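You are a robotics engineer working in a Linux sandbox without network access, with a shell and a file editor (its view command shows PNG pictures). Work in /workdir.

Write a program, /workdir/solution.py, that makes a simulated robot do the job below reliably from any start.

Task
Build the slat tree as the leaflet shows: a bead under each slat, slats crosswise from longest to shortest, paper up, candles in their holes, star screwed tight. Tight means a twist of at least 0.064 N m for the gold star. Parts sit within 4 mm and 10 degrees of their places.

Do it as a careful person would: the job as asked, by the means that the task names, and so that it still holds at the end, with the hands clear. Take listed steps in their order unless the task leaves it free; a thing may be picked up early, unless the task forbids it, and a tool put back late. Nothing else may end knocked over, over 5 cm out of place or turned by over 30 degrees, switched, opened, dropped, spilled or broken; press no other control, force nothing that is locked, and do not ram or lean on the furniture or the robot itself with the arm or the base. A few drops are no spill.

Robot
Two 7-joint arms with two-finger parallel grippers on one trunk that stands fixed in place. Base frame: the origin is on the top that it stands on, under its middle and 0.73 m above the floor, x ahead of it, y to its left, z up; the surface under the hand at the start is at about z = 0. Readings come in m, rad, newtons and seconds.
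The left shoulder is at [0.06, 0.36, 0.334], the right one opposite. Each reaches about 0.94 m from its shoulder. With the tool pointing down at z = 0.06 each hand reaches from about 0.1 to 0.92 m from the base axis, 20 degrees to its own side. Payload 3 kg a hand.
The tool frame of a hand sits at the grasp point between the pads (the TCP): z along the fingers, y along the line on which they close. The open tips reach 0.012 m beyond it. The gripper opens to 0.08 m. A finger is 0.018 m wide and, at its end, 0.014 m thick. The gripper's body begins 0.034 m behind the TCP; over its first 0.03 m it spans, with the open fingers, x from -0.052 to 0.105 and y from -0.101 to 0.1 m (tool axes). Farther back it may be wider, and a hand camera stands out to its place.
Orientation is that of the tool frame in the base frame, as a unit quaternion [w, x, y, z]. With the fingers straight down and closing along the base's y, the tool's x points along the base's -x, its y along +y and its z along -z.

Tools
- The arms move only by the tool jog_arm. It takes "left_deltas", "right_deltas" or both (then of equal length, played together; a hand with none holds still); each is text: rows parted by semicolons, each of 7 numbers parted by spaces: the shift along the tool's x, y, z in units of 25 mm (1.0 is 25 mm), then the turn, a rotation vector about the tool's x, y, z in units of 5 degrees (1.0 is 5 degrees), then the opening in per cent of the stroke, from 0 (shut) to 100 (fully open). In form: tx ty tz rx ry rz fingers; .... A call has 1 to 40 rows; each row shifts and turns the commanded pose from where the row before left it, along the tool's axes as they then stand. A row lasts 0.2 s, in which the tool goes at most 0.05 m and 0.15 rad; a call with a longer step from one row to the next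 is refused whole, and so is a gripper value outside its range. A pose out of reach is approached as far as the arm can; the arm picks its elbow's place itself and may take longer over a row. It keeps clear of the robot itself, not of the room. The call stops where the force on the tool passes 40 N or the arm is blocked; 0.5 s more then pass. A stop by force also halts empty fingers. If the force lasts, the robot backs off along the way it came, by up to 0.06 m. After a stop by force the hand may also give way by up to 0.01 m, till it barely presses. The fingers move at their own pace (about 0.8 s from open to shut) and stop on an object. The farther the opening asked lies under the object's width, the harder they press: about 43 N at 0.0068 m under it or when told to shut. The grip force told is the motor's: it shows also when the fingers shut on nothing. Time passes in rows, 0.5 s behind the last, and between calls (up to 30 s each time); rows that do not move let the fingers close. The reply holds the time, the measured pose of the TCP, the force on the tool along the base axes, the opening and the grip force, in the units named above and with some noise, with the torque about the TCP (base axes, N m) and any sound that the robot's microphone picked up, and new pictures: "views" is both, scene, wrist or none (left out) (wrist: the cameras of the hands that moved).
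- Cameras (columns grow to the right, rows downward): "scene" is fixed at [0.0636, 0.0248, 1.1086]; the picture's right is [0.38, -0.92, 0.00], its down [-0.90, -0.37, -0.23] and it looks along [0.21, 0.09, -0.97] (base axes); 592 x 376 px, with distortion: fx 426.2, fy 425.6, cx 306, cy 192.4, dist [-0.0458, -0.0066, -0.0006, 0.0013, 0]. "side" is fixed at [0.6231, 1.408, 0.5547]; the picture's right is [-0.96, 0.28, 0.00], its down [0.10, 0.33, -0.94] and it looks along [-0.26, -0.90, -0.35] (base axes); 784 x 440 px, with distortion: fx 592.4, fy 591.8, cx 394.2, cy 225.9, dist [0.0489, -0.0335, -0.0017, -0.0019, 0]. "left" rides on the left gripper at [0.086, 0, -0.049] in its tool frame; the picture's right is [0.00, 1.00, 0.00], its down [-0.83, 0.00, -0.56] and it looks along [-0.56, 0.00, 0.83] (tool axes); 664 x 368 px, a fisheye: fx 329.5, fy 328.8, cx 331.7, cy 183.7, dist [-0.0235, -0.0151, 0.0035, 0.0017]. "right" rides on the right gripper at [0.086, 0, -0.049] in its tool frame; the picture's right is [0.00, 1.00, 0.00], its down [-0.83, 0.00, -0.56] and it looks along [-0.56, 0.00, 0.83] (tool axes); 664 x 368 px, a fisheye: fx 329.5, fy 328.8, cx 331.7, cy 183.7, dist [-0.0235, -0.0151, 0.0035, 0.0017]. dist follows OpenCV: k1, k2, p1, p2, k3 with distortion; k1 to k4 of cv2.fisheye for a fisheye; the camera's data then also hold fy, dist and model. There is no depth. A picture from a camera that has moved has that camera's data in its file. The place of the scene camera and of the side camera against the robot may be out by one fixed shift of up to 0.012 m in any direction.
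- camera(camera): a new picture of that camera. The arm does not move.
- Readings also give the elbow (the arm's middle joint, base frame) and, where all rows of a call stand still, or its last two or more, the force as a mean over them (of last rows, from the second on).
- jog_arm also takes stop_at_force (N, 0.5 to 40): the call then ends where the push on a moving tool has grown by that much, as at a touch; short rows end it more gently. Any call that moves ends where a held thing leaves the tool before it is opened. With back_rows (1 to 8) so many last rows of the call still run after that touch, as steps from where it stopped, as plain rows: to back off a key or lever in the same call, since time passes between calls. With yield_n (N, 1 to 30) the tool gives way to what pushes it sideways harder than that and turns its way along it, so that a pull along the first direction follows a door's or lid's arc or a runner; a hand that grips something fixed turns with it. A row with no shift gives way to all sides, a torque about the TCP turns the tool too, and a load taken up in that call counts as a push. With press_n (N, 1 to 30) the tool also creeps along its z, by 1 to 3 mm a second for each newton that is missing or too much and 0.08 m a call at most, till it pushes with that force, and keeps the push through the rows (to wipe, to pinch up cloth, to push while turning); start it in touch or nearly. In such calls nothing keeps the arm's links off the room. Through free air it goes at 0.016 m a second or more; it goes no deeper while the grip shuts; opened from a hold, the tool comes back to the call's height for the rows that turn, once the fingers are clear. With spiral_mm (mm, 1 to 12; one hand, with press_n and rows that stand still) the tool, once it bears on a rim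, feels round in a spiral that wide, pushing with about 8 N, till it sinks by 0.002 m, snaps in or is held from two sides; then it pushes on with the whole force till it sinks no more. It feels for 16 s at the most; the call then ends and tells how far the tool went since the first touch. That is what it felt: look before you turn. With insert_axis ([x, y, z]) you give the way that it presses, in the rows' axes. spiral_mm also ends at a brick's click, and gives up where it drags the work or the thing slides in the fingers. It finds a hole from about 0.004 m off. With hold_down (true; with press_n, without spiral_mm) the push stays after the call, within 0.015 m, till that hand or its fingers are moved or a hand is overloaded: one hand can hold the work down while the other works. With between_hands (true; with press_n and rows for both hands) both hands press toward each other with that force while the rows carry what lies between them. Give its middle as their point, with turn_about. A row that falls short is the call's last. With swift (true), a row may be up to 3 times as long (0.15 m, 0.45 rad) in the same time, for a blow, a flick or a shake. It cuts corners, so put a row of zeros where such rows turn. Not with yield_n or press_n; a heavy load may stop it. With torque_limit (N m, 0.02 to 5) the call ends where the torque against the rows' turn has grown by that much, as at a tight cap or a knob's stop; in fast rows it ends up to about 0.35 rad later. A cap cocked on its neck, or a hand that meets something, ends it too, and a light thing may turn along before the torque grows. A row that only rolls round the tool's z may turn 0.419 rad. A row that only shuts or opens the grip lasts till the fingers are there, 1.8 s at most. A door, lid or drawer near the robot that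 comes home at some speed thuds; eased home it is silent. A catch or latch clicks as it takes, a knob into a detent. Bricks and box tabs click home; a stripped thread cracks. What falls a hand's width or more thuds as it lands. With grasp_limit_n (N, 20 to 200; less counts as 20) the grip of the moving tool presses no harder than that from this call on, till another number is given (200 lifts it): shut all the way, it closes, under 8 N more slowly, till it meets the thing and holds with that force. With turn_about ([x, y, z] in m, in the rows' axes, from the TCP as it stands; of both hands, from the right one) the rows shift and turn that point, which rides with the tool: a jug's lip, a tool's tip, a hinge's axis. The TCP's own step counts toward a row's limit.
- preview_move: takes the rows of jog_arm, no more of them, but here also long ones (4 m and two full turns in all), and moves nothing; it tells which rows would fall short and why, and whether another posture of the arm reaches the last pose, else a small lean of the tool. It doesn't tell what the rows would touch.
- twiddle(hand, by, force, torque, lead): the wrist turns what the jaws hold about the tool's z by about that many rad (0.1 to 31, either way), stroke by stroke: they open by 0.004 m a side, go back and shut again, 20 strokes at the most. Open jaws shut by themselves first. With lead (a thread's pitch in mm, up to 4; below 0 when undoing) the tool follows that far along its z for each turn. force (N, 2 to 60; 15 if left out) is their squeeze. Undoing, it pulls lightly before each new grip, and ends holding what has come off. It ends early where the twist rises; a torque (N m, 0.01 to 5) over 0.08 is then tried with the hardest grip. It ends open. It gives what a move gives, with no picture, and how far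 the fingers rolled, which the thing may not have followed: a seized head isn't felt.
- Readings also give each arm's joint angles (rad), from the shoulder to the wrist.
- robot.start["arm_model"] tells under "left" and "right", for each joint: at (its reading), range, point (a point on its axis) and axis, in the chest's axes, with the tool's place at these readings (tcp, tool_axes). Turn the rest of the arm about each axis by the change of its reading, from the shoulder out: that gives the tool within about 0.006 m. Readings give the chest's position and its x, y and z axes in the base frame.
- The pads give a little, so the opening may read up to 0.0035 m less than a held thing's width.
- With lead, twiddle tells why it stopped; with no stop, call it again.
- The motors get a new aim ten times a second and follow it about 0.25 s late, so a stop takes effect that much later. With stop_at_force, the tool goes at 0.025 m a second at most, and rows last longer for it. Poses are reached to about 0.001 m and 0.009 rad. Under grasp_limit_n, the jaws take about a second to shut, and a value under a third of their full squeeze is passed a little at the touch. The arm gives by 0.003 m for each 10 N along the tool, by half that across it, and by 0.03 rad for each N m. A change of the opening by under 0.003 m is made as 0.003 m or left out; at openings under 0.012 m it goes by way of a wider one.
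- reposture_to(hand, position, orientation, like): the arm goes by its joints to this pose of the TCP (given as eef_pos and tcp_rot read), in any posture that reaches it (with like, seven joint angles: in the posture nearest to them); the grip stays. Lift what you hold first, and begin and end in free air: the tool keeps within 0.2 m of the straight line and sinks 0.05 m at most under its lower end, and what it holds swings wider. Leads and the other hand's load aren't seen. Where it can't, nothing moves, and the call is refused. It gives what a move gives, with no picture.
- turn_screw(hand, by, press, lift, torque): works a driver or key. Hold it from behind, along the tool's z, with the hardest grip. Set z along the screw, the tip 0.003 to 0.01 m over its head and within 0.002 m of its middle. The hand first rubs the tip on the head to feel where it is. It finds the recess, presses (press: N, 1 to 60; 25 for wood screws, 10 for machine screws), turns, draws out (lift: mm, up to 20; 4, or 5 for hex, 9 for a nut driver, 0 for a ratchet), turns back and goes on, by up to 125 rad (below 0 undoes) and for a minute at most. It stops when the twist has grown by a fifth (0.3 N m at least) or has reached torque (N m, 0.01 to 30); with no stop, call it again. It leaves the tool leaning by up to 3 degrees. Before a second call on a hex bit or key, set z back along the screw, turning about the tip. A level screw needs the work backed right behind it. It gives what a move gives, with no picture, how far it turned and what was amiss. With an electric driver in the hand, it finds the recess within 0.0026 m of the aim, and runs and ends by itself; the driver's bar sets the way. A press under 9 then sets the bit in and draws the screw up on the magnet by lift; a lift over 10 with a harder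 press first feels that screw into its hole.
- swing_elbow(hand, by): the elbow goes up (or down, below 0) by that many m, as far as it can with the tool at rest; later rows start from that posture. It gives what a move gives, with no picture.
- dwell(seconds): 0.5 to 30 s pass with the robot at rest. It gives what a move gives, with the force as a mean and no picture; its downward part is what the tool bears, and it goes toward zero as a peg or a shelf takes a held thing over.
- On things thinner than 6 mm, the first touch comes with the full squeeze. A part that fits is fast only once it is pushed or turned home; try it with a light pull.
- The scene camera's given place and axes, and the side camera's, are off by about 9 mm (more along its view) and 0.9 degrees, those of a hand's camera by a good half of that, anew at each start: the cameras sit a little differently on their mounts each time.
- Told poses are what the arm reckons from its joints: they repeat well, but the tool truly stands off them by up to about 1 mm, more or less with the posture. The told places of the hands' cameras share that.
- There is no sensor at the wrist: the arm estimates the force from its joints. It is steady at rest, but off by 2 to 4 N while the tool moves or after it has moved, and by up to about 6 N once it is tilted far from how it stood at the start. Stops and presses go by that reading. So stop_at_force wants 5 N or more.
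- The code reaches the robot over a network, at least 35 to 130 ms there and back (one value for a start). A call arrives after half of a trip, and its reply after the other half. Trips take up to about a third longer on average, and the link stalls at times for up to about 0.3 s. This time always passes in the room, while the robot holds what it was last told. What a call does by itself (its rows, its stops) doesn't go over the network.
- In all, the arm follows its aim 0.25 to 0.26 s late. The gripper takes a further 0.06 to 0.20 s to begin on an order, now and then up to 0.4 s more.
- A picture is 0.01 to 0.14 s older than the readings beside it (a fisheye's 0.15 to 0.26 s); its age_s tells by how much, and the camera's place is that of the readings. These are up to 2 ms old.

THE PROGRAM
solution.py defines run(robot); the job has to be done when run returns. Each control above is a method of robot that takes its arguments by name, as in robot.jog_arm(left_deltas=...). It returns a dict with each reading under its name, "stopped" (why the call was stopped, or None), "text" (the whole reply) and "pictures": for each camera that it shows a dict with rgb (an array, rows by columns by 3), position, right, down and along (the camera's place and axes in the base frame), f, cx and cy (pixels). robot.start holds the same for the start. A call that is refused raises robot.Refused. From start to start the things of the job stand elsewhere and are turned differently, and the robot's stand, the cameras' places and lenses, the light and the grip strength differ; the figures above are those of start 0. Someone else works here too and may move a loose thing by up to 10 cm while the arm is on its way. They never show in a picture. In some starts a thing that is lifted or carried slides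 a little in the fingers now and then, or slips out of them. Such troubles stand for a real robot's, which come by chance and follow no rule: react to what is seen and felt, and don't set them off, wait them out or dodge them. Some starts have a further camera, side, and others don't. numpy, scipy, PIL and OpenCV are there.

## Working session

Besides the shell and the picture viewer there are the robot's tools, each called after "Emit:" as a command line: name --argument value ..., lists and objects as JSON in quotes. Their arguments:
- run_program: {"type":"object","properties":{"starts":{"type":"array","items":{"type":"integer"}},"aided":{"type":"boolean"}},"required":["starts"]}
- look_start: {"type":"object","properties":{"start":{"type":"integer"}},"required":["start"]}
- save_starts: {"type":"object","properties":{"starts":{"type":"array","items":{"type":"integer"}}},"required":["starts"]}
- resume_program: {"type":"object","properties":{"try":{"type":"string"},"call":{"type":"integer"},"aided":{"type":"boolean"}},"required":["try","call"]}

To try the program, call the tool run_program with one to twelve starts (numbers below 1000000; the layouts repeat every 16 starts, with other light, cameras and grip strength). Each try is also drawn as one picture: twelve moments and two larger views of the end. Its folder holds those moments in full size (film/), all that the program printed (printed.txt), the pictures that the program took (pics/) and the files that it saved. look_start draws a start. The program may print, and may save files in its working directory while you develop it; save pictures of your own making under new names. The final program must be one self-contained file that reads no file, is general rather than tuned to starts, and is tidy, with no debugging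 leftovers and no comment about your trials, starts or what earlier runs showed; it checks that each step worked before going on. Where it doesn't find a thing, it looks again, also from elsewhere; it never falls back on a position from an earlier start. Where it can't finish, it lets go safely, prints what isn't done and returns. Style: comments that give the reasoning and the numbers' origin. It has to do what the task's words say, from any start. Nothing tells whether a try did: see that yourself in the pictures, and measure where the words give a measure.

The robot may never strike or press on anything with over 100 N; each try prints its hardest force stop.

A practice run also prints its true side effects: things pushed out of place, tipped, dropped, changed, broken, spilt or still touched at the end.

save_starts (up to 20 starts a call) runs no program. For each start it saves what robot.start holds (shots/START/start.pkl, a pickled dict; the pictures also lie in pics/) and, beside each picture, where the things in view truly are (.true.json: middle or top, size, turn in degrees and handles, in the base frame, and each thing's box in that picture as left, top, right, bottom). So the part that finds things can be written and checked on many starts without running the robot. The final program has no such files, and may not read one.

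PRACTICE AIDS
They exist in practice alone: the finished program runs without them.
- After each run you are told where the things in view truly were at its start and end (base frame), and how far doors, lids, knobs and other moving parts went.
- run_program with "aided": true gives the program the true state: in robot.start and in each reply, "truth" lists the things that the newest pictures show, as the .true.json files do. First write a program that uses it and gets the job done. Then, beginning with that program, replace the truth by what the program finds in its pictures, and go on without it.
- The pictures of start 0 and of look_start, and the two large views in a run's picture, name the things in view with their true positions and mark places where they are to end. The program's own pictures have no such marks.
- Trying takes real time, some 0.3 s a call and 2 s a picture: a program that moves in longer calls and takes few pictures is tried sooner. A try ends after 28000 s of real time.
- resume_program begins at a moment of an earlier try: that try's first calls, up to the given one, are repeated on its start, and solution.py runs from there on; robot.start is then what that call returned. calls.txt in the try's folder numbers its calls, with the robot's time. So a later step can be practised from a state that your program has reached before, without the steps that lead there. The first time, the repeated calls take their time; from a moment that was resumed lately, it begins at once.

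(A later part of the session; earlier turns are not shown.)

```bash
cd /workdir && wc -l src/*.py
```

```text
   13 src/00_head.py
  132 src/10_geometry.py
  186 src/20_things.py
  246 src/30_vision.py
  112 src/40_arm.py
  312 src/50_motion.py
  315 src/60_scene.py
  243 src/70_fetch.py
  289 src/80_job.py
 1848 total
```

```bash
cd /workdir && cat src/00_head.py src/10_geometry.py src/20_things.py
```

```text
import collections
import contextlib
import itertools

import cv2
import numpy as np
from numpy.linalg import inv, norm
from scipy import ndimage
from scipy.linalg import block_diag
from scipy.sparse import csgraph
from scipy.spatial.transform import Rotation

UP = np.array([0.0, 0.0, 1.0])


# ---------------------------------------------------------------------------------------------
# Poses (4 x 4, or stacks of them) and solids
# ---------------------------------------------------------------------------------------------

def unit(v):
    v = np.asarray(v, float)
    return v / (np.linalg.norm(v, axis=-1, keepdims=True) + 1e-12)


def pose(position=(0, 0, 0), rotation=np.eye(3)):
    T = np.eye(4)
    T[:3, :3], T[:3, 3] = rotation, position
    return T


def shift(x=0.0, y=0.0, z=0.0):
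    return pose((x, y, z))


def turn(axis, degrees):
    """Rotation about "x", "y" or "z"."""
    return pose(rotation=Rotation.from_euler(axis, degrees, degrees=True).as_matrix())


def twist(v):
    """Pose from a shift and a rotation vector."""
    return pose(v[:3], Rotation.from_rotvec(v[3:6]).as_matrix())


def rotvec(R):
    return Rotation.from_matrix(R[..., :3, :3]).as_rotvec()


def carry(T, points):
    return np.asarray(points) @ T[:3, :3].T + T[:3, 3]


def blend(A, B, share):
    """The pose that lies `share` of the way from A to B."""
    step = Rotation.from_rotvec(share * rotvec(A[:3, :3].T @ B[:3, :3])).as_matrix()
    return pose(A[:3, 3] + share * (B[:3, 3] - A[:3, 3]), A[:3, :3] @ step)


def apart(A, B):
    """Distance (m) and angle (degrees) between two poses."""
    return norm(A[:3, 3] - B[:3, 3]), np.degrees(norm(rotvec(A[:3, :3].T @ B[:3, :3])))


def heading(T):
    """Direction of a pose's x axis about the vertical, in degrees."""
    return np.degrees(np.arctan2(T[1, 0], T[0, 0]))


def angle(a, b):
    return np.degrees(np.arccos(np.clip(unit(a) @ unit(b), -1, 1)))


def wrap(degrees, period=360):
    return (degrees + period / 2) % period - period / 2


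def pointing(position, axis):
    """A pose whose z is `axis`, reached from upright by the shortest turn."""
    across = np.cross(UP, axis)
    across = unit(across) if norm(across) > 1e-9 else np.array([1.0, 0, 0])
    return twist(np.r_[position, across * np.radians(angle(UP, axis))])


def block(x, y, z, T=np.eye(4)):
    """A solid is a list of boxes (pose, half sizes). This one spans the ranges x, y and z of T."""
    low, high = np.array([x, y, z], float).T
    return [(T @ pose((low + high) / 2), (high - low) / 2)]


def drum(radius, z, T=np.eye(4), boxes=4):
    """A cylinder, as the polygon that some crossed boxes make."""
    side = radius * np.tan(np.pi / (2 * boxes))
    return [block((-radius, radius), (-side, side), z, T @ turn("z", 180 * i / boxes))[0] for i in range(boxes)]


def moved(T, solid):
    return [(T @ frame, half) for frame, half in solid]


def grown(solid, by):
    return [(frame, half + by) for frame, half in solid]


def stacked(solid):
    return np.array([box[0] for box in solid]), np.array([box[1] for box in solid])


def ball_gaps(centres, radii, solid):
    """Least distance from a solid of each set of balls; centres is (sets, balls, 3)."""
    poses, halves = stacked(solid)
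    local = np.einsum("nsmi,mij->nsmj", centres[:, :, None] - poses[:, :3, 3], poses[:, :3, :3], optimize=True)
    return (norm(np.maximum(np.abs(local) - halves, 0), axis=-1) - radii[:, None]).min(axis=(1, 2))


def solid_gaps(poses, body, solid, far=0.04):
    """Least distance (at most `far`) from a solid of `body` at each pose, by separating axes."""
    gaps = np.full(len(poses), far)
    if not solid or not body:
        return gaps
    (own, own_half), (other, other_half) = stacked(body), stacked(solid)
    own = poses[:, None] @ own
    offset = np.einsum("nbmi,mij->nbmj", own[:, :, None, :3, 3] - other[:, :3, 3], other[:, :3, :3], optimize=True)
    rough = norm(np.maximum(np.abs(offset) - other_half, 0), axis=-1) - norm(own_half, axis=1)[:, None]
    n, b, m = np.nonzero(rough < far)
    if len(n):
        A, B = own[n, b, :3, :3].transpose(0, 2, 1), other[m, :3, :3].transpose(0, 2, 1)
        crossed = np.cross(A[:, :, None], B[:, None]).reshape(-1, 9, 3)
        axes = unit(np.concatenate([A, B, crossed + 1e-9], axis=1))
        spans = [(np.abs(axes @ M.transpose(0, 2, 1)) * half[:, None]).sum(-1)
                 for M, half in ((A, own_half[b]), (B, other_half[m]))]
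        between = np.abs((axes * (own[n, b, :3, 3] - other[m, :3, 3])[:, None]).sum(-1))
        np.minimum.at(gaps, n, (between - spans[0] - spans[1]).max(axis=1))
    return gaps


def hidden(eye, points, solid):
    """Which points lie behind (or in) a solid, seen from `eye`."""
    if not solid or not len(points):
        return np.zeros(len(points), bool)
    poses, halves = stacked(solid)
    start = np.einsum("mi,mij->mj", eye - poses[:, :3, 3], poses[:, :3, :3])[:, :, None]
    way = poses[:, :3, :3].transpose(0, 2, 1) @ (points - eye).T + 1e-12
    a, b = (-halves[:, :, None] - start) / way, (halves[:, :, None] - start) / way
    enters, leaves = np.minimum(a, b).max(1), np.maximum(a, b).min(1)
    return ((enters < leaves) & (enters < 1) & (leaves > 0)).any(axis=0)


# ---------------------------------------------------------------------------------------------
# The things: sizes (measured in the hand cameras' pictures), solids and ways to grip them
# ---------------------------------------------------------------------------------------------

BOARD = 0.009  # height of the work board above the table
SLAT_LENGTHS = (0.23, 0.2, 0.17, 0.14, 0.11, 0.08)
TIP = 0.012  # the finger tips reach this far beyond the TCP
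ROUND = np.array([turn("z", yaw) for yaw in range(0, 360, 15)])


def downward(yaw=0.0, lean=0.0):
    """Fingers down. At yaw 0 the camera is on the robot's side; a lean above 0 raises the camera."""
    return turn("z", yaw) @ turn("y", 180 + lean)


def pinch(point, yaw, lean, depth, across=0.0):
    """The tool pose that has `point` between the pads, `depth` from the tips, `across` toward the camera."""
    return pose(point) @ downward(yaw, lean) @ shift(-across, 0, depth - TIP)


# What shows of a thing is a list of outlines. "solid": the silhouette of the points' convex hull;
# "face" and "hole": a loop with the colour inside or outside it, which shows where it runs anticlockwise.
Outline = collections.namedtuple("Outline", "kind colour points")
Grasp = collections.namedtuple("Grasp", "cost tool width")  # the tool's pose is in the thing's frame


def rings(*profile, x=0.0, count=24):
    """Circles about z, one for each (radius, height)."""
    around = np.arange(count) * 2 * np.pi / count
    return np.concatenate([np.c_[x + r * np.cos(around), r * np.sin(around), np.full(count, z)] for r, z in profile])


def frames(*profile):
    """Rectangles about z, one for each (half length, half width, height)."""
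    return np.array([(a * x, b * y, z) for x, y, z in profile for a, b in ((1, 1), (-1, 1), (-1, -1), (1, -1))])


class Thing:
    name, colour = "", ""
    solid, outlines = [], []  # for keeping clear of it, and for seeing it
    sure = 0.55  # the share of its outlines that tells it from look-alikes; the thing itself shows about 0.1 more
    rests, yaws = [np.eye(4)], range(0, 180, 5)  # the ways it can lie on a flat top, and the turns to search
    flat = 5  # degrees within which it is taken to lie flat
    twins = np.array([np.eye(4), turn("z", 180)])  # the turns that leave it as it was
    backs = []  # where a finger can press on it as it lies: points inside it, and how far below its top they are

    def __init__(self, T=None):
        self.pose = T

    def body(self):
        return moved(self.pose, self.solid)

    @property
    def place(self):
        return self.pose[:3, 3]

    def serves(self, grasp):
        """Whether it can be put in its place from this grasp, with that place in the camera's view."""
        return angle(grasp[:3, 2], -UP) < 42

    def nearest(self, seat):
        """The seat, turned as the thing now is."""
        return min(seat @ self.twins, key=lambda twin: apart(twin, self.pose)[1])


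class Bead(Thing):
    """A barrel about z, with its origin in the middle."""
    name, colour, sure = "bead", "red", 0.8
    rests, yaws = [shift(z=0.0075), shift(z=0.015) @ turn("x", 90)], range(0, 180, 30)
    twins, backs = ROUND, [((x, y, 0), 0.0075) for x, y in ((0, 0), (0.008, 0), (-0.008, 0), (0, 0.008), (0, -0.008))]
    solid = drum(0.015, (-0.0075, 0.0075))
    outlines = [Outline("solid", "red", rings(*((0.015 - 0.0026 * abs(h) ** 3.5, 0.0075 * h) for h in np.linspace(-1, 1, 7)))),
                *(Outline("hole", "red", rings((0.0091, 0.0075 * side))[::side]) for side in (1, -1))]

    def grasps(self):
        """On a leaning finger the bead sits toward the low corner."""
        for yaw, lean, depth in itertools.product(range(0, 360, 15), (0, 15, -15, 30, -30, 45, -50), (0.006, 0.0045, 0.003)):
            across = 0.002 if lean == 0 else -0.004 * lean / 45
            yield Grasp(abs(lean) / 15 + (0.006 - depth) * 400, pinch((0, 0, 0), yaw, lean, depth, across), 0.03)


class Slat(Thing):
    """Its length along x, the paper toward z, the origin in the middle."""
    colour, sure = "green", 0.72
    rests = [shift(z=0.006), shift(z=0.015) @ turn("x", 90)]

    def __init__(self, length, T=None):
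        super().__init__(T)
        self.length = length
        self.name = f"{length * 1000:.0f} mm slat"
        self.solid = block((-length / 2, length / 2), (-0.015, 0.015), (-0.006, 0.006))
        self.sockets = [side * (length / 2 - 0.013) for side in (-1, 1)] if length > 0.15 else []
        self.backs = [((share * (length / 2 - 0.015), 0, 0), 0.006) for share in (0, 0.5, -0.5, 1, -1)]
        self.outlines = [Outline("solid", "green", frames((length / 2, 0.015, -0.006), (length / 2, 0.015, 0.006))),
                         Outline("hole", "green", frames((0.0064, 0.0064, 0.006))),
                         *(Outline("hole", "green", rings((0.00595, 0.006), x=x, count=16)) for x in self.sockets)]

    def grasps(self):
        """Best near the middle, with the square hole a little toward the camera, where it shows."""
        for side, lean, ahead, room in itertools.product((1, -1), (0, 15, -15, 30, 40), np.arange(-0.097, 0.1, 0.015),
                                                         (0.0015, 0.004)):
            if abs(ahead) < self.length / 2 - 0.01:
                sin, cos = np.sin(np.radians(abs(lean))), np.cos(np.radians(lean))
                depth = (0.006 - room - 0.009 * sin) / cos
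                cost = abs(lean) / 15 + abs(ahead - 0.008) * (40 if ahead > 0 else 55) + (room - 0.0015) * 300
                yield Grasp(cost, pinch((side * ahead, 0, 0), 90 - 90 * side, lean, depth), 0.03)


class Candle(Thing):
    """Stands along z on its origin."""
    name, colour, flat = "candle", "white", 12
    rests, yaws = [shift(z=0.0055) @ turn("y", 90), np.eye(4)], range(0, 360, 15)
    twins = ROUND
    solid = drum(0.0055, (0, 0.037), boxes=2) + drum(0.002, (0.037, 0.049), boxes=2)
    outlines = [Outline("solid", "white", rings((0.0039, 0), (0.0055, 0.0016), (0.0055, 0.0371))),
                Outline("solid", "gold", rings((0.0012, 0.0371), (0.0027, 0.042), (0.0003, 0.0493), count=12))]

    def grasps(self):
        """With the camera low the hand leans out of the tree, and sees the candle's foot."""
        for yaw, lean in itertools.product(range(0, 360, 15), (-22, -14, -30, -10)):
            yield Grasp(abs(lean + 22) / 10, pinch((0, 0, 0.031), yaw, lean, 0.007), 0.011)
        for twin in self.twins:  # for one that lies: by its lower end, which leaves room for the other hand
            yield Grasp(3, twin @ shift(z=0.007) @ turn("x", -90) @ pinch((0, 0, 0), -90, 0, 0.004), 0.011)


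class Star(Thing):
    """From the hub's underside along z to the top point; the plate's faces look along y."""
    name, colour, sure, flat = "star", "gold", 0.64, 0
    rests, yaws = [shift(z=0.012) @ turn("x", 97), np.eye(4)], range(0, 360, 8)
    backs = [((0, 0, 0.034), 0.0042)]
    seat = 0.1995  # the height of its hub on the foot when it is screwed home
    solid = drum(0.011, (0, 0.012)) + block((-0.027, 0.027), (-0.0042, 0.0042), (0.011, 0.062))
    ray = np.array([(x, y, z) for x, z in ((0, -0.004), (0.0075, 0.0103), (0, 0.0276), (-0.0075, 0.0103))
                    for y in (-0.0042, 0.0042)])
    outlines = [Outline("solid", "gold", points) for points in
                [rings((0.0109, 0), (0.0109, 0.012)), rings((0.005, 0.012), (0.004, 0.022), count=8),
                 *map(carry, (shift(z=0.0341) @ turn("y", 72 * i) for i in range(5)), [ray] * 5)]]
    outlines.append(Outline("hole", "gold", rings((0.0033, 0), count=12)[::-1]))

    def grasps(self):
        """Lying, it can only be taken by the hub; only from the top, by the plate's faces, can the wrist screw it on."""
        for side, lean, depth in itertools.product((90, -90), (0, -10, 10, -20), (0.009, 0.007, 0.005)):
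            lying = shift(0, 0, 0.0005 - 0.0002 * max(lean, 0)) @ turn("z", 90 + side) @ turn("x", -90)
            yield Grasp(max(lean / 3, -lean / 10) + (0.009 - depth) * 300, lying @ pinch((0, 0, 0), -90, lean, depth), 0.022)
        for yaw in (0, 180):
            yield Grasp(0, pinch((0, 0, 0.039), yaw, 0, 0.007), 0.01)


class Foot(Thing):
    """The foot with its square rod; the origin is on the board."""
    name, colour, sure, yaws = "foot", "white", 0.7, [0]
    radius, top, shoulder, stud = 0.058, 0.036, 0.201, 0.209
    solid = drum(radius, (0, top)) + block((-0.006, 0.006), (-0.006, 0.006), (top, stud))
    outlines = [Outline("face", "white", rings((radius - 0.0003, top - 0.0007), count=64)),
                Outline("solid", "wood", frames((0.006, 0.006, top), (0.006, 0.006, 0.197), (0.0042, 0.0042, shoulder))),
                Outline("solid", "white", rings((0.003, shoulder), (0.003, stud), count=12))]

    def grasps(self):
        for yaw in range(0, 360, 90):
            yield Grasp(0, pinch((0, 0, 0.185), yaw, 0, 0.007), 0.012)


class Rack(Thing):
    """The candles' rack, along x; the origin is on the board."""
    name, colour, sure = "rack", "wood", 0.45
    solid = block((-0.126, 0.126), (-0.015, 0.015), (0, 0.012))
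    outlines = [Outline("solid", "wood", frames((0.126, 0.015, 0), (0.126, 0.015, 0.012)))]
    sockets = 0.042 * (np.arange(6) - 2.5)


class Leaflet(Thing):
    """The origin is the middle of its lower edge. Board, walls and bin stand fixed around it."""
    name, colour = "leaflet", "white"
    sheet = shift(z=0.0035) @ turn("y", 29.6)
    solid = (block((-0.001, 0.008), (-0.213, 0.213), (0, 0.302), sheet)
             + block((0.004, 0.06), (-0.213, 0.213), (0, 0.2), sheet))
    outlines = [Outline("face", "white", carry(sheet @ shift(z=0.151) @ turn("y", -90), frames((0.151, 0.2107, 0))))]
    ground = (block((-0.345, 0.205), (-0.44, 0.44), (-0.05, 0)) + block((-0.8, 0.2), (-0.8, 1), (-0.1, -BOARD)))
    # Triangulated from the hand cameras: back wall, right wall, bin, the wall shelf over it, the shelf's
    # slanting brackets, and the dresser with lamp and peg rail behind the right arm.
    room = (block((0.2, 0.4), (-1, 1.2), (-0.1, 1.2)) + block((-1.2, 0.4), (-1, -0.8), (-0.1, 1.2))
            + block((-0.05, 0.2), (0.46, 0.8), (0, 0.15)) + block((-0.37, 0.2), (0.39, 1.2), (0.78, 0.9))
            + block((-0.55, 0), (0.49, 1.1), (-0.02, 0.2), shift(0.2, 0, 0.53) @ turn("y", 30.5))
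            + block((-1.4, -0.74), (-0.8, -0.33), (-0.1, 0.66)))
```

```bash
cd /workdir && cat src/30_vision.py src/40_arm.py
```

```text
# ---------------------------------------------------------------------------------------------
# Pictures, and fitting the things' outlines to the edges in them
# ---------------------------------------------------------------------------------------------

# The materials' R, G and B as multiples of the work board's, measured in the hand cameras' pictures.
COLOURS = {"green": (0.43, 0.84, 0.68), "red": (1.03, 0.4, 0.47), "gold": (1.06, 0.98, 0.52),
           "wood": (1.2, 1.06, 0.88), "white": (1.59, 1.67, 1.88)}
Camera = collections.namedtuple("Camera", "correction tint")  # from its told pose to the true one; how it shows the board


class View:
    """One picture of a hand camera. `mount` is its told pose; `blockers` is what of the robot may hide things."""

    def __init__(self, picture, camera, blockers):
        axes = np.array([picture["right"], picture["down"], picture["along"]]).T
        self.mount = pose(picture["position"], Rotation.from_matrix(axes).as_matrix())
        self.camera, self.blockers = camera, blockers
        self.focal, self.centre = np.array([picture["f"], picture["fy"]]), np.array([picture["cx"], picture["cy"]])
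        self.lens = np.r_[picture["dist"][::-1], 1]
        self.size = np.array(picture["rgb"].shape[1::-1])
        self.image = cv2.GaussianBlur(np.float32(picture["rgb"] / np.median(picture["rgb"][::4, ::4, 1])), (0, 0), 0.6)

    @property
    def pose(self):
        return self.mount @ self.camera.correction

    def read(self, pixels):
        """The colours at these pixels, with the board at about (1, 1, 1)."""
        flat = np.float32(pixels).reshape(-1, pixels.shape[-2], 2)
        colours = cv2.remap(self.image, flat, None, cv2.INTER_LINEAR, borderMode=cv2.BORDER_REPLICATE)
        return colours.reshape(*pixels.shape[:-1], 3) / self.camera.tint

    def project(self, points):
        T = self.pose
        local = (points - T[:3, 3]) @ T[:3, :3]
        out = norm(local[..., :2], axis=-1, keepdims=True) + 1e-12
        theta = np.minimum(np.arctan2(out, local[..., 2:]), 1.4)
        return self.centre + self.focal * local[..., :2] / out * theta * np.polyval(self.lens, theta ** 2)

    def shows(self, pixels):
        """Inside the picture and inside the fisheye's circle, which ends at about one focal length."""
        inside = ((pixels > 2) & (pixels < self.size - 3)).all(-1)
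        return inside & (norm((pixels - self.centre) / self.focal, axis=-1) < 0.97)


def contrast(outline):
    """Weights on R, G and B whose sum falls where the outline's material ends.

    On white that is plain brightness. Around a hole it is the depth of the colour, as the hole may be
    dark or show bare wood. Else the sum is 0 on the material in any shade and below 0 on the board,
    so that a dark side face makes no edge against the top.
    """
    colour = unit(COLOURS[outline.colour])
    if outline.colour == "white":
        return colour / 1.5
    return unit(colour - 0.95 * colour.mean()) if outline.kind == "hole" else unit(colour * colour.sum() - 1)


Marks = collections.namedtuple("Marks", "points pixels normals slopes weights total")


def marks(thing, view, others):
    """Points on the thing's outlines that should show as edges, with their normals (away from the material)."""
    eye = view.pose[:3, 3]
    parts, cones = [], []
    for outline in thing.outlines:
        loop = carry(thing.pose, outline.points)
        if outline.kind == "solid":
            local = (loop - eye) @ pointing(eye, loop.mean(0) - eye)[:3, :3]
            loop = loop[cv2.convexHull(np.float32(local[:, :2] / np.abs(local[:, 2:]))[:, None], returnPoints=False)[:, 0]]
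        sides = np.roll(loop, -1, axis=0) - loop
        facing = outline.kind == "solid" or unit(np.cross(sides[0], sides[1])) @ unit(eye - loop.mean(0)) > 0.2
        outward = unit(np.cross(loop - eye, sides))
        outward *= -np.sign(outward @ (loop.mean(0) - eye))[:, None]
        # One mark for every 3 px, but fewer on long sides, so that a slat's short ends count too.
        spans = norm(np.cross(unit(loop + sides / 2 - eye), sides), axis=1) * view.focal[0] / norm(loop - eye, axis=1)
        counts = np.cumsum(np.r_[0, np.minimum(spans / 3, np.maximum(spans / 12, 20))])
        index, shares = np.divmod(np.interp(np.arange(0.5, counts[-1] * facing), counts, np.arange(len(counts))), 1)
        index = index.astype(int)
        hole = outline.kind == "hole"
        parts.append((loop[index] + shares[:, None] * sides[index], sides[index], outward[index] * (-1 if hole else 1),
                      np.tile(contrast(outline), (len(index), 1)), np.full(len(index), "hole" if hole else outline.colour)))
        if not hole:
            cones.append((outward, norm(loop.mean(0) - eye), outline.colour))
    points, sides, outward, weights, kinds = (np.concatenate(column) for column in zip(*parts))

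    # An edge doesn't show where something hides it, or where its own colour lies beside it.
    beside = points + outward * norm(points - eye, axis=1, keepdims=True) * 2 / view.focal[0] - eye
    keep = np.ones(len(points), bool)
    for planes, distance, colour in cones:
        covered = ((beside @ planes.T).max(axis=1) < 0) & (kinds != "hole")
        keep &= ~(covered & ((kinds == colour) | (norm(points - eye, axis=1) > distance)))
    total = keep.sum()
    pixels = view.project(points)
    keep &= view.shows(pixels)
    others = [other for other in others if other is not thing]
    alike = [box for other in others if other.colour == thing.colour != "white" for box in other.body()]
    keep[keep] = ~hidden(eye, eye + 3 * beside[keep], alike)
    nearer = points + 0.003 * unit(eye - points)
    keep[keep] = ~hidden(eye, nearer[keep], view.blockers + [box for other in others for box in other.body()])

    points, pixels = points[keep], pixels[keep]
    slopes = (view.project(points[:, None] + 1e-5 * np.eye(3)) - pixels[:, None]) / 1e-5
    normals = unit(np.einsum("nij,ni->nj", slopes, sides[keep])[:, ::-1] * [1, -1])
    slopes = np.einsum("nij,nj->ni", slopes, normals)
    signs = np.sign((slopes * outward[keep]).sum(axis=1, keepdims=True))
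    return Marks(points, pixels, normals * signs, slopes * signs, weights[keep], total)


def edges(found, view, reach):
    """For each mark, how many px along its normal the material ends (nan if not within `reach`)."""
    if not len(found.points):
        return np.zeros(0)
    blur = max(0.8, reach / 5)
    steps = np.arange(-int(2 * reach + 6 * blur + 4), int(2 * reach + 6 * blur + 4) + 1) / 2
    normals = found.normals[:, None]
    lines = found.pixels[:, None] + steps[:, None] * normals
    colours = np.mean([view.read(lines + along * normals[..., ::-1] * [1, -1]) for along in (-1, 0, 1)], axis=0)
    profile = (colours * found.weights[:, None]).sum(axis=-1)
    # The slope, scaled to the height of a step that the lens has blurred by about 1 px. Noise is about 0.02.
    drop = -ndimage.gaussian_filter1d(profile, 2 * blur, order=1, mode="nearest") * 5 * np.hypot(blur, 1.1)
    inner, outer = (np.roll(profile, side * int(2 * blur + 3), axis=1) for side in (1, -1))
    peaks = (drop > np.roll(drop, 1, axis=1)) & (drop >= np.roll(drop, -1, axis=1)) & (np.abs(steps) <= reach)
    peaks &= (drop > 0.07) & (inner > 0.55 * outer) & view.shows(lines)
    best = np.argmax(peaks * np.sqrt(np.abs(drop)) * np.exp(-0.7 * (steps / reach) ** 2), axis=1)
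    a, b, c = (drop[np.arange(len(best)), np.clip(best + i, 0, len(steps) - 1)] for i in (-1, 0, 1))
    return np.where(peaks.any(axis=1), steps[best] + 0.25 * (a - c) / (a - 2 * b + c - 1e-9), np.nan)


def leeway(sideways, height, tilt, yaw, T=np.eye(4)):
    """How far a pose may be off along and about T's x, y and z: standard deviations in mm and degrees."""
    shifts, turns = np.r_[np.broadcast_to(sideways, 2), height] / 1000, np.radians(np.r_[np.broadcast_to(tilt, 2), yaw])
    return block_diag(T[:3, :3] * shifts, T[:3, :3] * turns)


STANDING = leeway(20, 0.1, 0.1, 30)
UPRIGHT = leeway(3, 2, 2, 10)
LEANING = leeway(20, 6, 25, 30)
Match = collections.namedtuple("Match", "share seen")


def fit(groups, views, others=(), reach=10, mounts=()):
    """Moves groups (things, leeway) onto their edges, by robust Gauss-Newton over a narrowing search.

    A thing may be in several groups, and cameras are fitted too if `mounts` lists them as (camera, leeway).
    Edges may also lie about a third of a pixel in or out in each view, since blur lets the brighter side grow.
    """
    things = list({thing: None for group, _ in groups for thing in group})
    sigmas = block_diag(*(spread for _, spread in (*groups, *mounts)), 0.3 * np.eye(2 * len(views)))
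    state, first_bias = np.zeros(len(sigmas)), 6 * (len(groups) + len(mounts))
    for span in (reach, reach, max(reach / 2, 3), max(reach / 4, 3), 2.5, 2):
        rows, misses = [], []
        for thing, (v, view) in itertools.product(things, enumerate(views)):
            found = marks(thing, view, others)
            offsets = edges(found, view, span)
            good = np.isfinite(offsets)
            points, slopes, T = found.points[good], found.slopes[good], view.pose
            row = np.zeros((len(points), len(sigmas)))
            for g, (group, _) in enumerate(groups):
                if thing in group:
                    row[:, 6 * g:6 * g + 6] = np.c_[slopes, np.cross(points - group[0].place, slopes)]
            for c, (camera, _) in enumerate(mounts, len(groups)):
                if camera is view.camera:
                    row[:, 6 * c:6 * c + 6] = -np.c_[slopes @ T[:3, :3], np.cross(points - T[:3, 3], slopes) @ T[:3, :3]]
            bias = first_bias + 2 * v + (found.weights[good].sum(axis=1) > 1)
            row[np.arange(len(points)), bias] = 1
            rows.append(row)
            misses.append(offsets[good] - state[bias])
        J, miss, step = np.concatenate(rows) @ sigmas, np.concatenate(misses), np.zeros(len(sigmas))
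        for scale in (span, span / 2, span / 3, span / 3):
            weighted = J.T / (1 + ((miss - J @ step) / scale) ** 2) ** 2 / max(1, span / 5) ** 2
            step = np.linalg.solve(weighted @ J + np.eye(len(step)), weighted @ miss - np.linalg.solve(sigmas, state))
        step = sigmas @ step
        state += step
        for g, (group, _) in enumerate(groups):
            pivot = pose(group[0].place)
            for thing in group:
                thing.pose = pivot @ twist(step[6 * g:6 * g + 6]) @ inv(pivot) @ thing.pose
        for c, (camera, _) in enumerate(mounts, len(groups)):
            camera.correction[:] = camera.correction @ twist(step[6 * c:6 * c + 6])


def match(things, views, others=()):
    """The share of the marks that have their edge within 1.2 px + 0.5 mm, and how many whole outlines' worth show."""
    hits = count = seen = 0
    for view, thing in itertools.product(views, things):
        found = marks(thing, view, others)
        hits += (np.abs(edges(found, view, 4)) < 1.2 + 0.0005 * norm(found.slopes, axis=1)).sum()
        count += len(found.points)
        seen += len(found.points) / max(found.total, 1) / len(things)
    return Match(hits / (count + 2), seen)


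def sweep(thing, view, shifts):
    """Moves the thing by whichever of the shifts puts the most contrast across its outlines."""
    found = marks(thing, view, ())
    pixels = view.project(found.points + shifts[:, None])
    inside, outside = ((view.read(pixels + side * found.normals) * found.weights).sum(axis=-1) for side in (-5, 5))
    thing.pose = pose(shifts[np.argmax((np.clip(inside - outside, -0.5, 0.5) * view.shows(pixels)).sum(axis=1))]) @ thing.pose


class Plan:
    """A top view of the work area, made of several pictures, in which things are searched by their footprints."""
    cell = 0.0025

    def __init__(self, views, leaflet, colour, height, known):
        self.corner = np.r_[-0.05, leaflet.place[1] - 0.7]
        x, y = np.meshgrid(*(self.corner[i] + self.cell * np.arange(count) for i, count in enumerate((310, 540))))
        points = np.dstack([x, y, np.full_like(x, height)])

        def hue(rgb):  # brightness counts little, since shade changes it
            logs = np.log(np.asarray(rgb) + 0.1)
            return logs - 0.8 * logs.mean(axis=-1, keepdims=True) - 0.2 * np.log(1.1)

        wanted, total, count = hue(COLOURS[colour]), 0, 0
        for view in views:
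            pixels, eye, coarse = view.project(points), view.pose[:3, 3], points[2::5, 2::5]
            behind = hidden(eye, coarse.reshape(-1, 3), view.blockers + known).reshape(coarse.shape[:2])
            weight = view.shows(pixels) * ~behind.repeat(5, 0).repeat(5, 1) / ((points - eye) ** 2).sum(axis=-1)
            hues = hue(view.read(pixels))
            hues /= np.maximum(hues @ wanted / (wanted @ wanted), 1)[..., None]  # a deeper colour is as good
            total += weight * np.maximum(1 - norm(hues - wanted, axis=-1) / norm(wanted), 0)
            count += weight
        self.likeness = np.float32(total / (count + 0.1))

    def search(self, thing, rest, count):
        """The best few places for the thing, lying as in `rest`: its colour inside the footprint and none around."""
        best, yaws = np.zeros_like(self.likeness), np.zeros_like(self.likeness)
        shapes = [carry(rest, outline.points) for outline in thing.outlines if outline.colour == thing.colour]
        half = int(norm(np.concatenate(shapes)[:, :2], axis=1).max() / self.cell) + 5
        for yaw in thing.yaws:
            inside = np.zeros((2 * half + 1, 2 * half + 1), np.float32)
            for shape in shapes:
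                corners = (carry(turn("z", yaw), shape)[:, :2] / self.cell + half) * 16
                cv2.fillConvexPoly(inside, cv2.convexHull(np.int32(corners)), 1, shift=4)
            around = cv2.dilate(inside, np.ones((7, 7))) - inside
            score = cv2.filter2D(self.likeness, -1, inside / inside.sum() - around / around.sum(), borderType=cv2.BORDER_CONSTANT)
            yaws[score > best] = yaw
            best = np.maximum(best, score)
        for _ in range(count):
            row, column = np.unravel_index(np.argmax(best), best.shape)
            if best[row, column] > 0.06:
                yield shift(*self.corner + self.cell * np.array([column, row])) @ turn("z", yaws[row, column]) @ rest
            cv2.circle(best, (int(column), int(row)), 8, 0, -1)


# ---------------------------------------------------------------------------------------------
# The arms' kinematics and shape
# ---------------------------------------------------------------------------------------------

# The hand in its tool frame, from the data sheet and from pictures taken with the other hand:
# body, the box on its -x side, the camera's stalk and the camera on its +x side.
PALM = (block((-0.021, 0.021), (-0.101, 0.101), (-0.06, -0.034))
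        + block((-0.032, 0.032), (-0.104, 0.102), (-0.13, -0.06))
        + block((-0.052, -0.02), (-0.017, 0.017), (-0.078, -0.041))
        + block((-0.04, 0.04), (-0.007, 0.007), (-0.007, 0.007), shift(0.06, 0, -0.072) @ turn("y", -24))
        + block((-0.016, 0.016), (-0.017, 0.017), (-0.028, 0.002), shift(0.086, 0, -0.049) @ turn("y", -34)))


def fingers(gap):
    solid = []
    for side in (-1, 1):
        solid += block((-0.009, 0.009), sorted((side * gap / 2, side * (gap / 2 + 0.014))), (-0.008, TIP))
        solid += block((-0.011, 0.011), sorted((side * (gap / 2 + 0.004), side * (gap / 2 + 0.026))), (-0.034, -0.008))
    return solid


class Arm:
    """Joint axes from the robot's own model, with balls around the links."""

    def __init__(self, name, start):
        model = start["arm_model"][name]
        chest = pose(start["chest position"], np.array(start["chest axes"]).T)
        self.name = name
        self.zero = np.array(model["at"])
        self.low, self.high = np.array(model["range"]).T
        self.points = carry(chest, model["point"])
        self.axes = unit(np.array(model["axis"]) @ chest[:3, :3].T)
        self.tool = chest @ pose(model["tcp"], Rotation.from_matrix(np.array(model["tool_axes"]).T).as_matrix())
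        self.shoulder = self.points[1]
        self.sense = np.sign(self.axes[0, 2])  # the left arm counts its rolling joints the other way

        # Link sizes as the scene camera shows them. The forearm passes the wrist on one side.
        p, a, z = self.points, self.axes, self.tool[:3, 2]
        upper, fore = unit(p[2] - p[1]), a[4] * np.sign(a[4] @ (p[4] - p[3]))
        balls = [(0, p[1] - d * UP, 0.058) for d in (0.1, 0.16)]
        balls += [(0, p[1] + d * a[1], 0.062) for d in (-0.07, 0, 0.07)]
        balls += [(0, p[1] - 0.075 * UP - 0.045 * self.sense * a[1], 0.058)]
        balls += [(1, p[1] + d * upper, 0.06) for d in (0.1, 0.17, 0.24, 0.3)]
        balls += [(3, p[3] + d * a[3], 0.06) for d in (-0.055, 0, 0.055)]
        balls += [(3, p[4] - d * fore, 0.06) for d in (0.33, 0.27, 0.21)]
        balls += [(4, p[4] - d * fore + 0.08 * self.sense * a[5], 0.04) for d in (0.15, 0.11, 0.06)]
        balls += [(4, p[4] + 0.07 * self.sense * a[5], 0.058), (5, p[4], 0.055)]
        balls += [(5, p[6] - d * z, 0.055) for d in (0.147, 0.087)] + [(6, p[6] - 0.032 * z, 0.05)]
        self.link, self.centres, self.radii = (np.array(column) for column in zip(*balls))
        at = pose(self.shoulder * [1, 1, 0])
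        # Felt with a slat's end and a finger: from 40 to 150 mm up the column is wider than it looks.
        self.stand = (drum(0.072, (0, 0.04), at) + drum(0.089, (0.038, 0.15), at @ shift(0.011), boxes=8)
                      + block((-0.15, 0.0), (-0.095, 0.095), (0, 0.02), at)
                      + block((-0.15, 0.0), (-0.07, 0.07), (0, 0.13), at))

    def links(self, q):
        """How each link has moved from where the model gives it: (postures, 7, 4, 4)."""
        steps = np.tile(np.eye(4), (len(q), 7, 1, 1))
        turns = ((q - self.zero)[:, :, None] * self.axes).reshape(-1, 3)
        steps[..., :3, :3] = Rotation.from_rotvec(turns).as_matrix().reshape(-1, 7, 3, 3)
        steps[..., :3, 3] = self.points - np.einsum("njab,jb->nja", steps[..., :3, :3], self.points)
        for j in range(1, 7):
            steps[:, j] = steps[:, j - 1] @ steps[:, j]
        return steps

    def tools(self, q):
        return self.links(q)[:, 6] @ self.tool

    def balls(self, q):
        links = self.links(q)[:, self.link]
        return np.einsum("nbij,bj->nbi", links[..., :3, :3], self.centres) + links[..., :3, 3]

    def strain(self, q):
        """A cost of postures, and its slope: near a joint's end, or with the elbow swung out."""
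        over = np.maximum(0.35 - (self.high - q), 0) - np.maximum(0.35 - (q - self.low), 0)
        swing = np.array([0, 0, 0.25, 0, 0.1, 0, 0])
        return (8 * over ** 2 + swing * q ** 2).sum(-1), 16 * over + 2 * swing * q

    def solve(self, q, goals, rounds=40, ease=0.0):
        """Damped least squares from the postures q. With `ease` the elbow also seeks less strain."""
        q = q.copy()
        for i in range(rounds + 1):
            links = self.links(q)
            tools = links[:, 6] @ self.tool
            miss = np.c_[goals[:, :3, 3] - tools[:, :3, 3],
                         0.3 * rotvec(goals[:, :3, :3] @ tools[:, :3, :3].transpose(0, 2, 1))]
            if i == rounds:
                return q, norm(miss, axis=1) < 0.001
            axes = np.einsum("njab,jb->nja", links[..., :3, :3], self.axes)
            points = np.einsum("njab,jb->nja", links[..., :3, :3], self.points) + links[..., :3, 3]
            J = np.concatenate([np.cross(axes, tools[:, None, :3, 3] - points), 0.3 * axes], axis=2)
            wish = -np.clip(ease * self.strain(q)[1], -0.15, 0.15) * (i < rounds - 6)
            rest = miss - np.einsum("nja,nj->na", J, wish)
            step = wish + (J @ np.linalg.solve(J.transpose(0, 2, 1) @ J + 1e-4 * np.eye(6), rest[..., None]))[..., 0]
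            step /= np.maximum(1, np.abs(step).max(axis=1, keepdims=True) / 0.4)
            q = np.clip(q + step, self.low + 0.02, self.high - 0.02)

    def postures(self, goals, swings=(0.0,)):
        """Elbow-up postures for each goal: (goals, tries, 7), and which of them reach it."""
        wrists = goals[:, :3, 3] - 0.2 * goals[:, :3, 2] - self.shoulder
        bearing = np.arctan2(wrists[:, 1], wrists[:, 0])
        yaw = np.arctan2(-goals[:, 0, 1], goals[:, 1, 1])
        roll = wrap(self.sense * (bearing - yaw) - (self.low[6] + self.high[6]) / 2, 2 * np.pi)
        seeds = np.tile([0, 0, 0, 2.3, 0, 0.85, 0], (len(goals), len(swings), 1)).astype(float)
        seeds[..., 0] = self.sense * bearing[:, None] - swings
        seeds[..., 2] = swings
        seeds[..., 6] = (roll + (self.low[6] + self.high[6]) / 2)[:, None]
        seeds = np.clip(seeds, self.low + 0.1, self.high - 0.1).reshape(-1, 7)
        q, reached = self.solve(seeds, np.repeat(goals, len(swings), axis=0), ease=0.15)
        return q.reshape(len(goals), -1, 7), reached.reshape(len(goals), -1)
```

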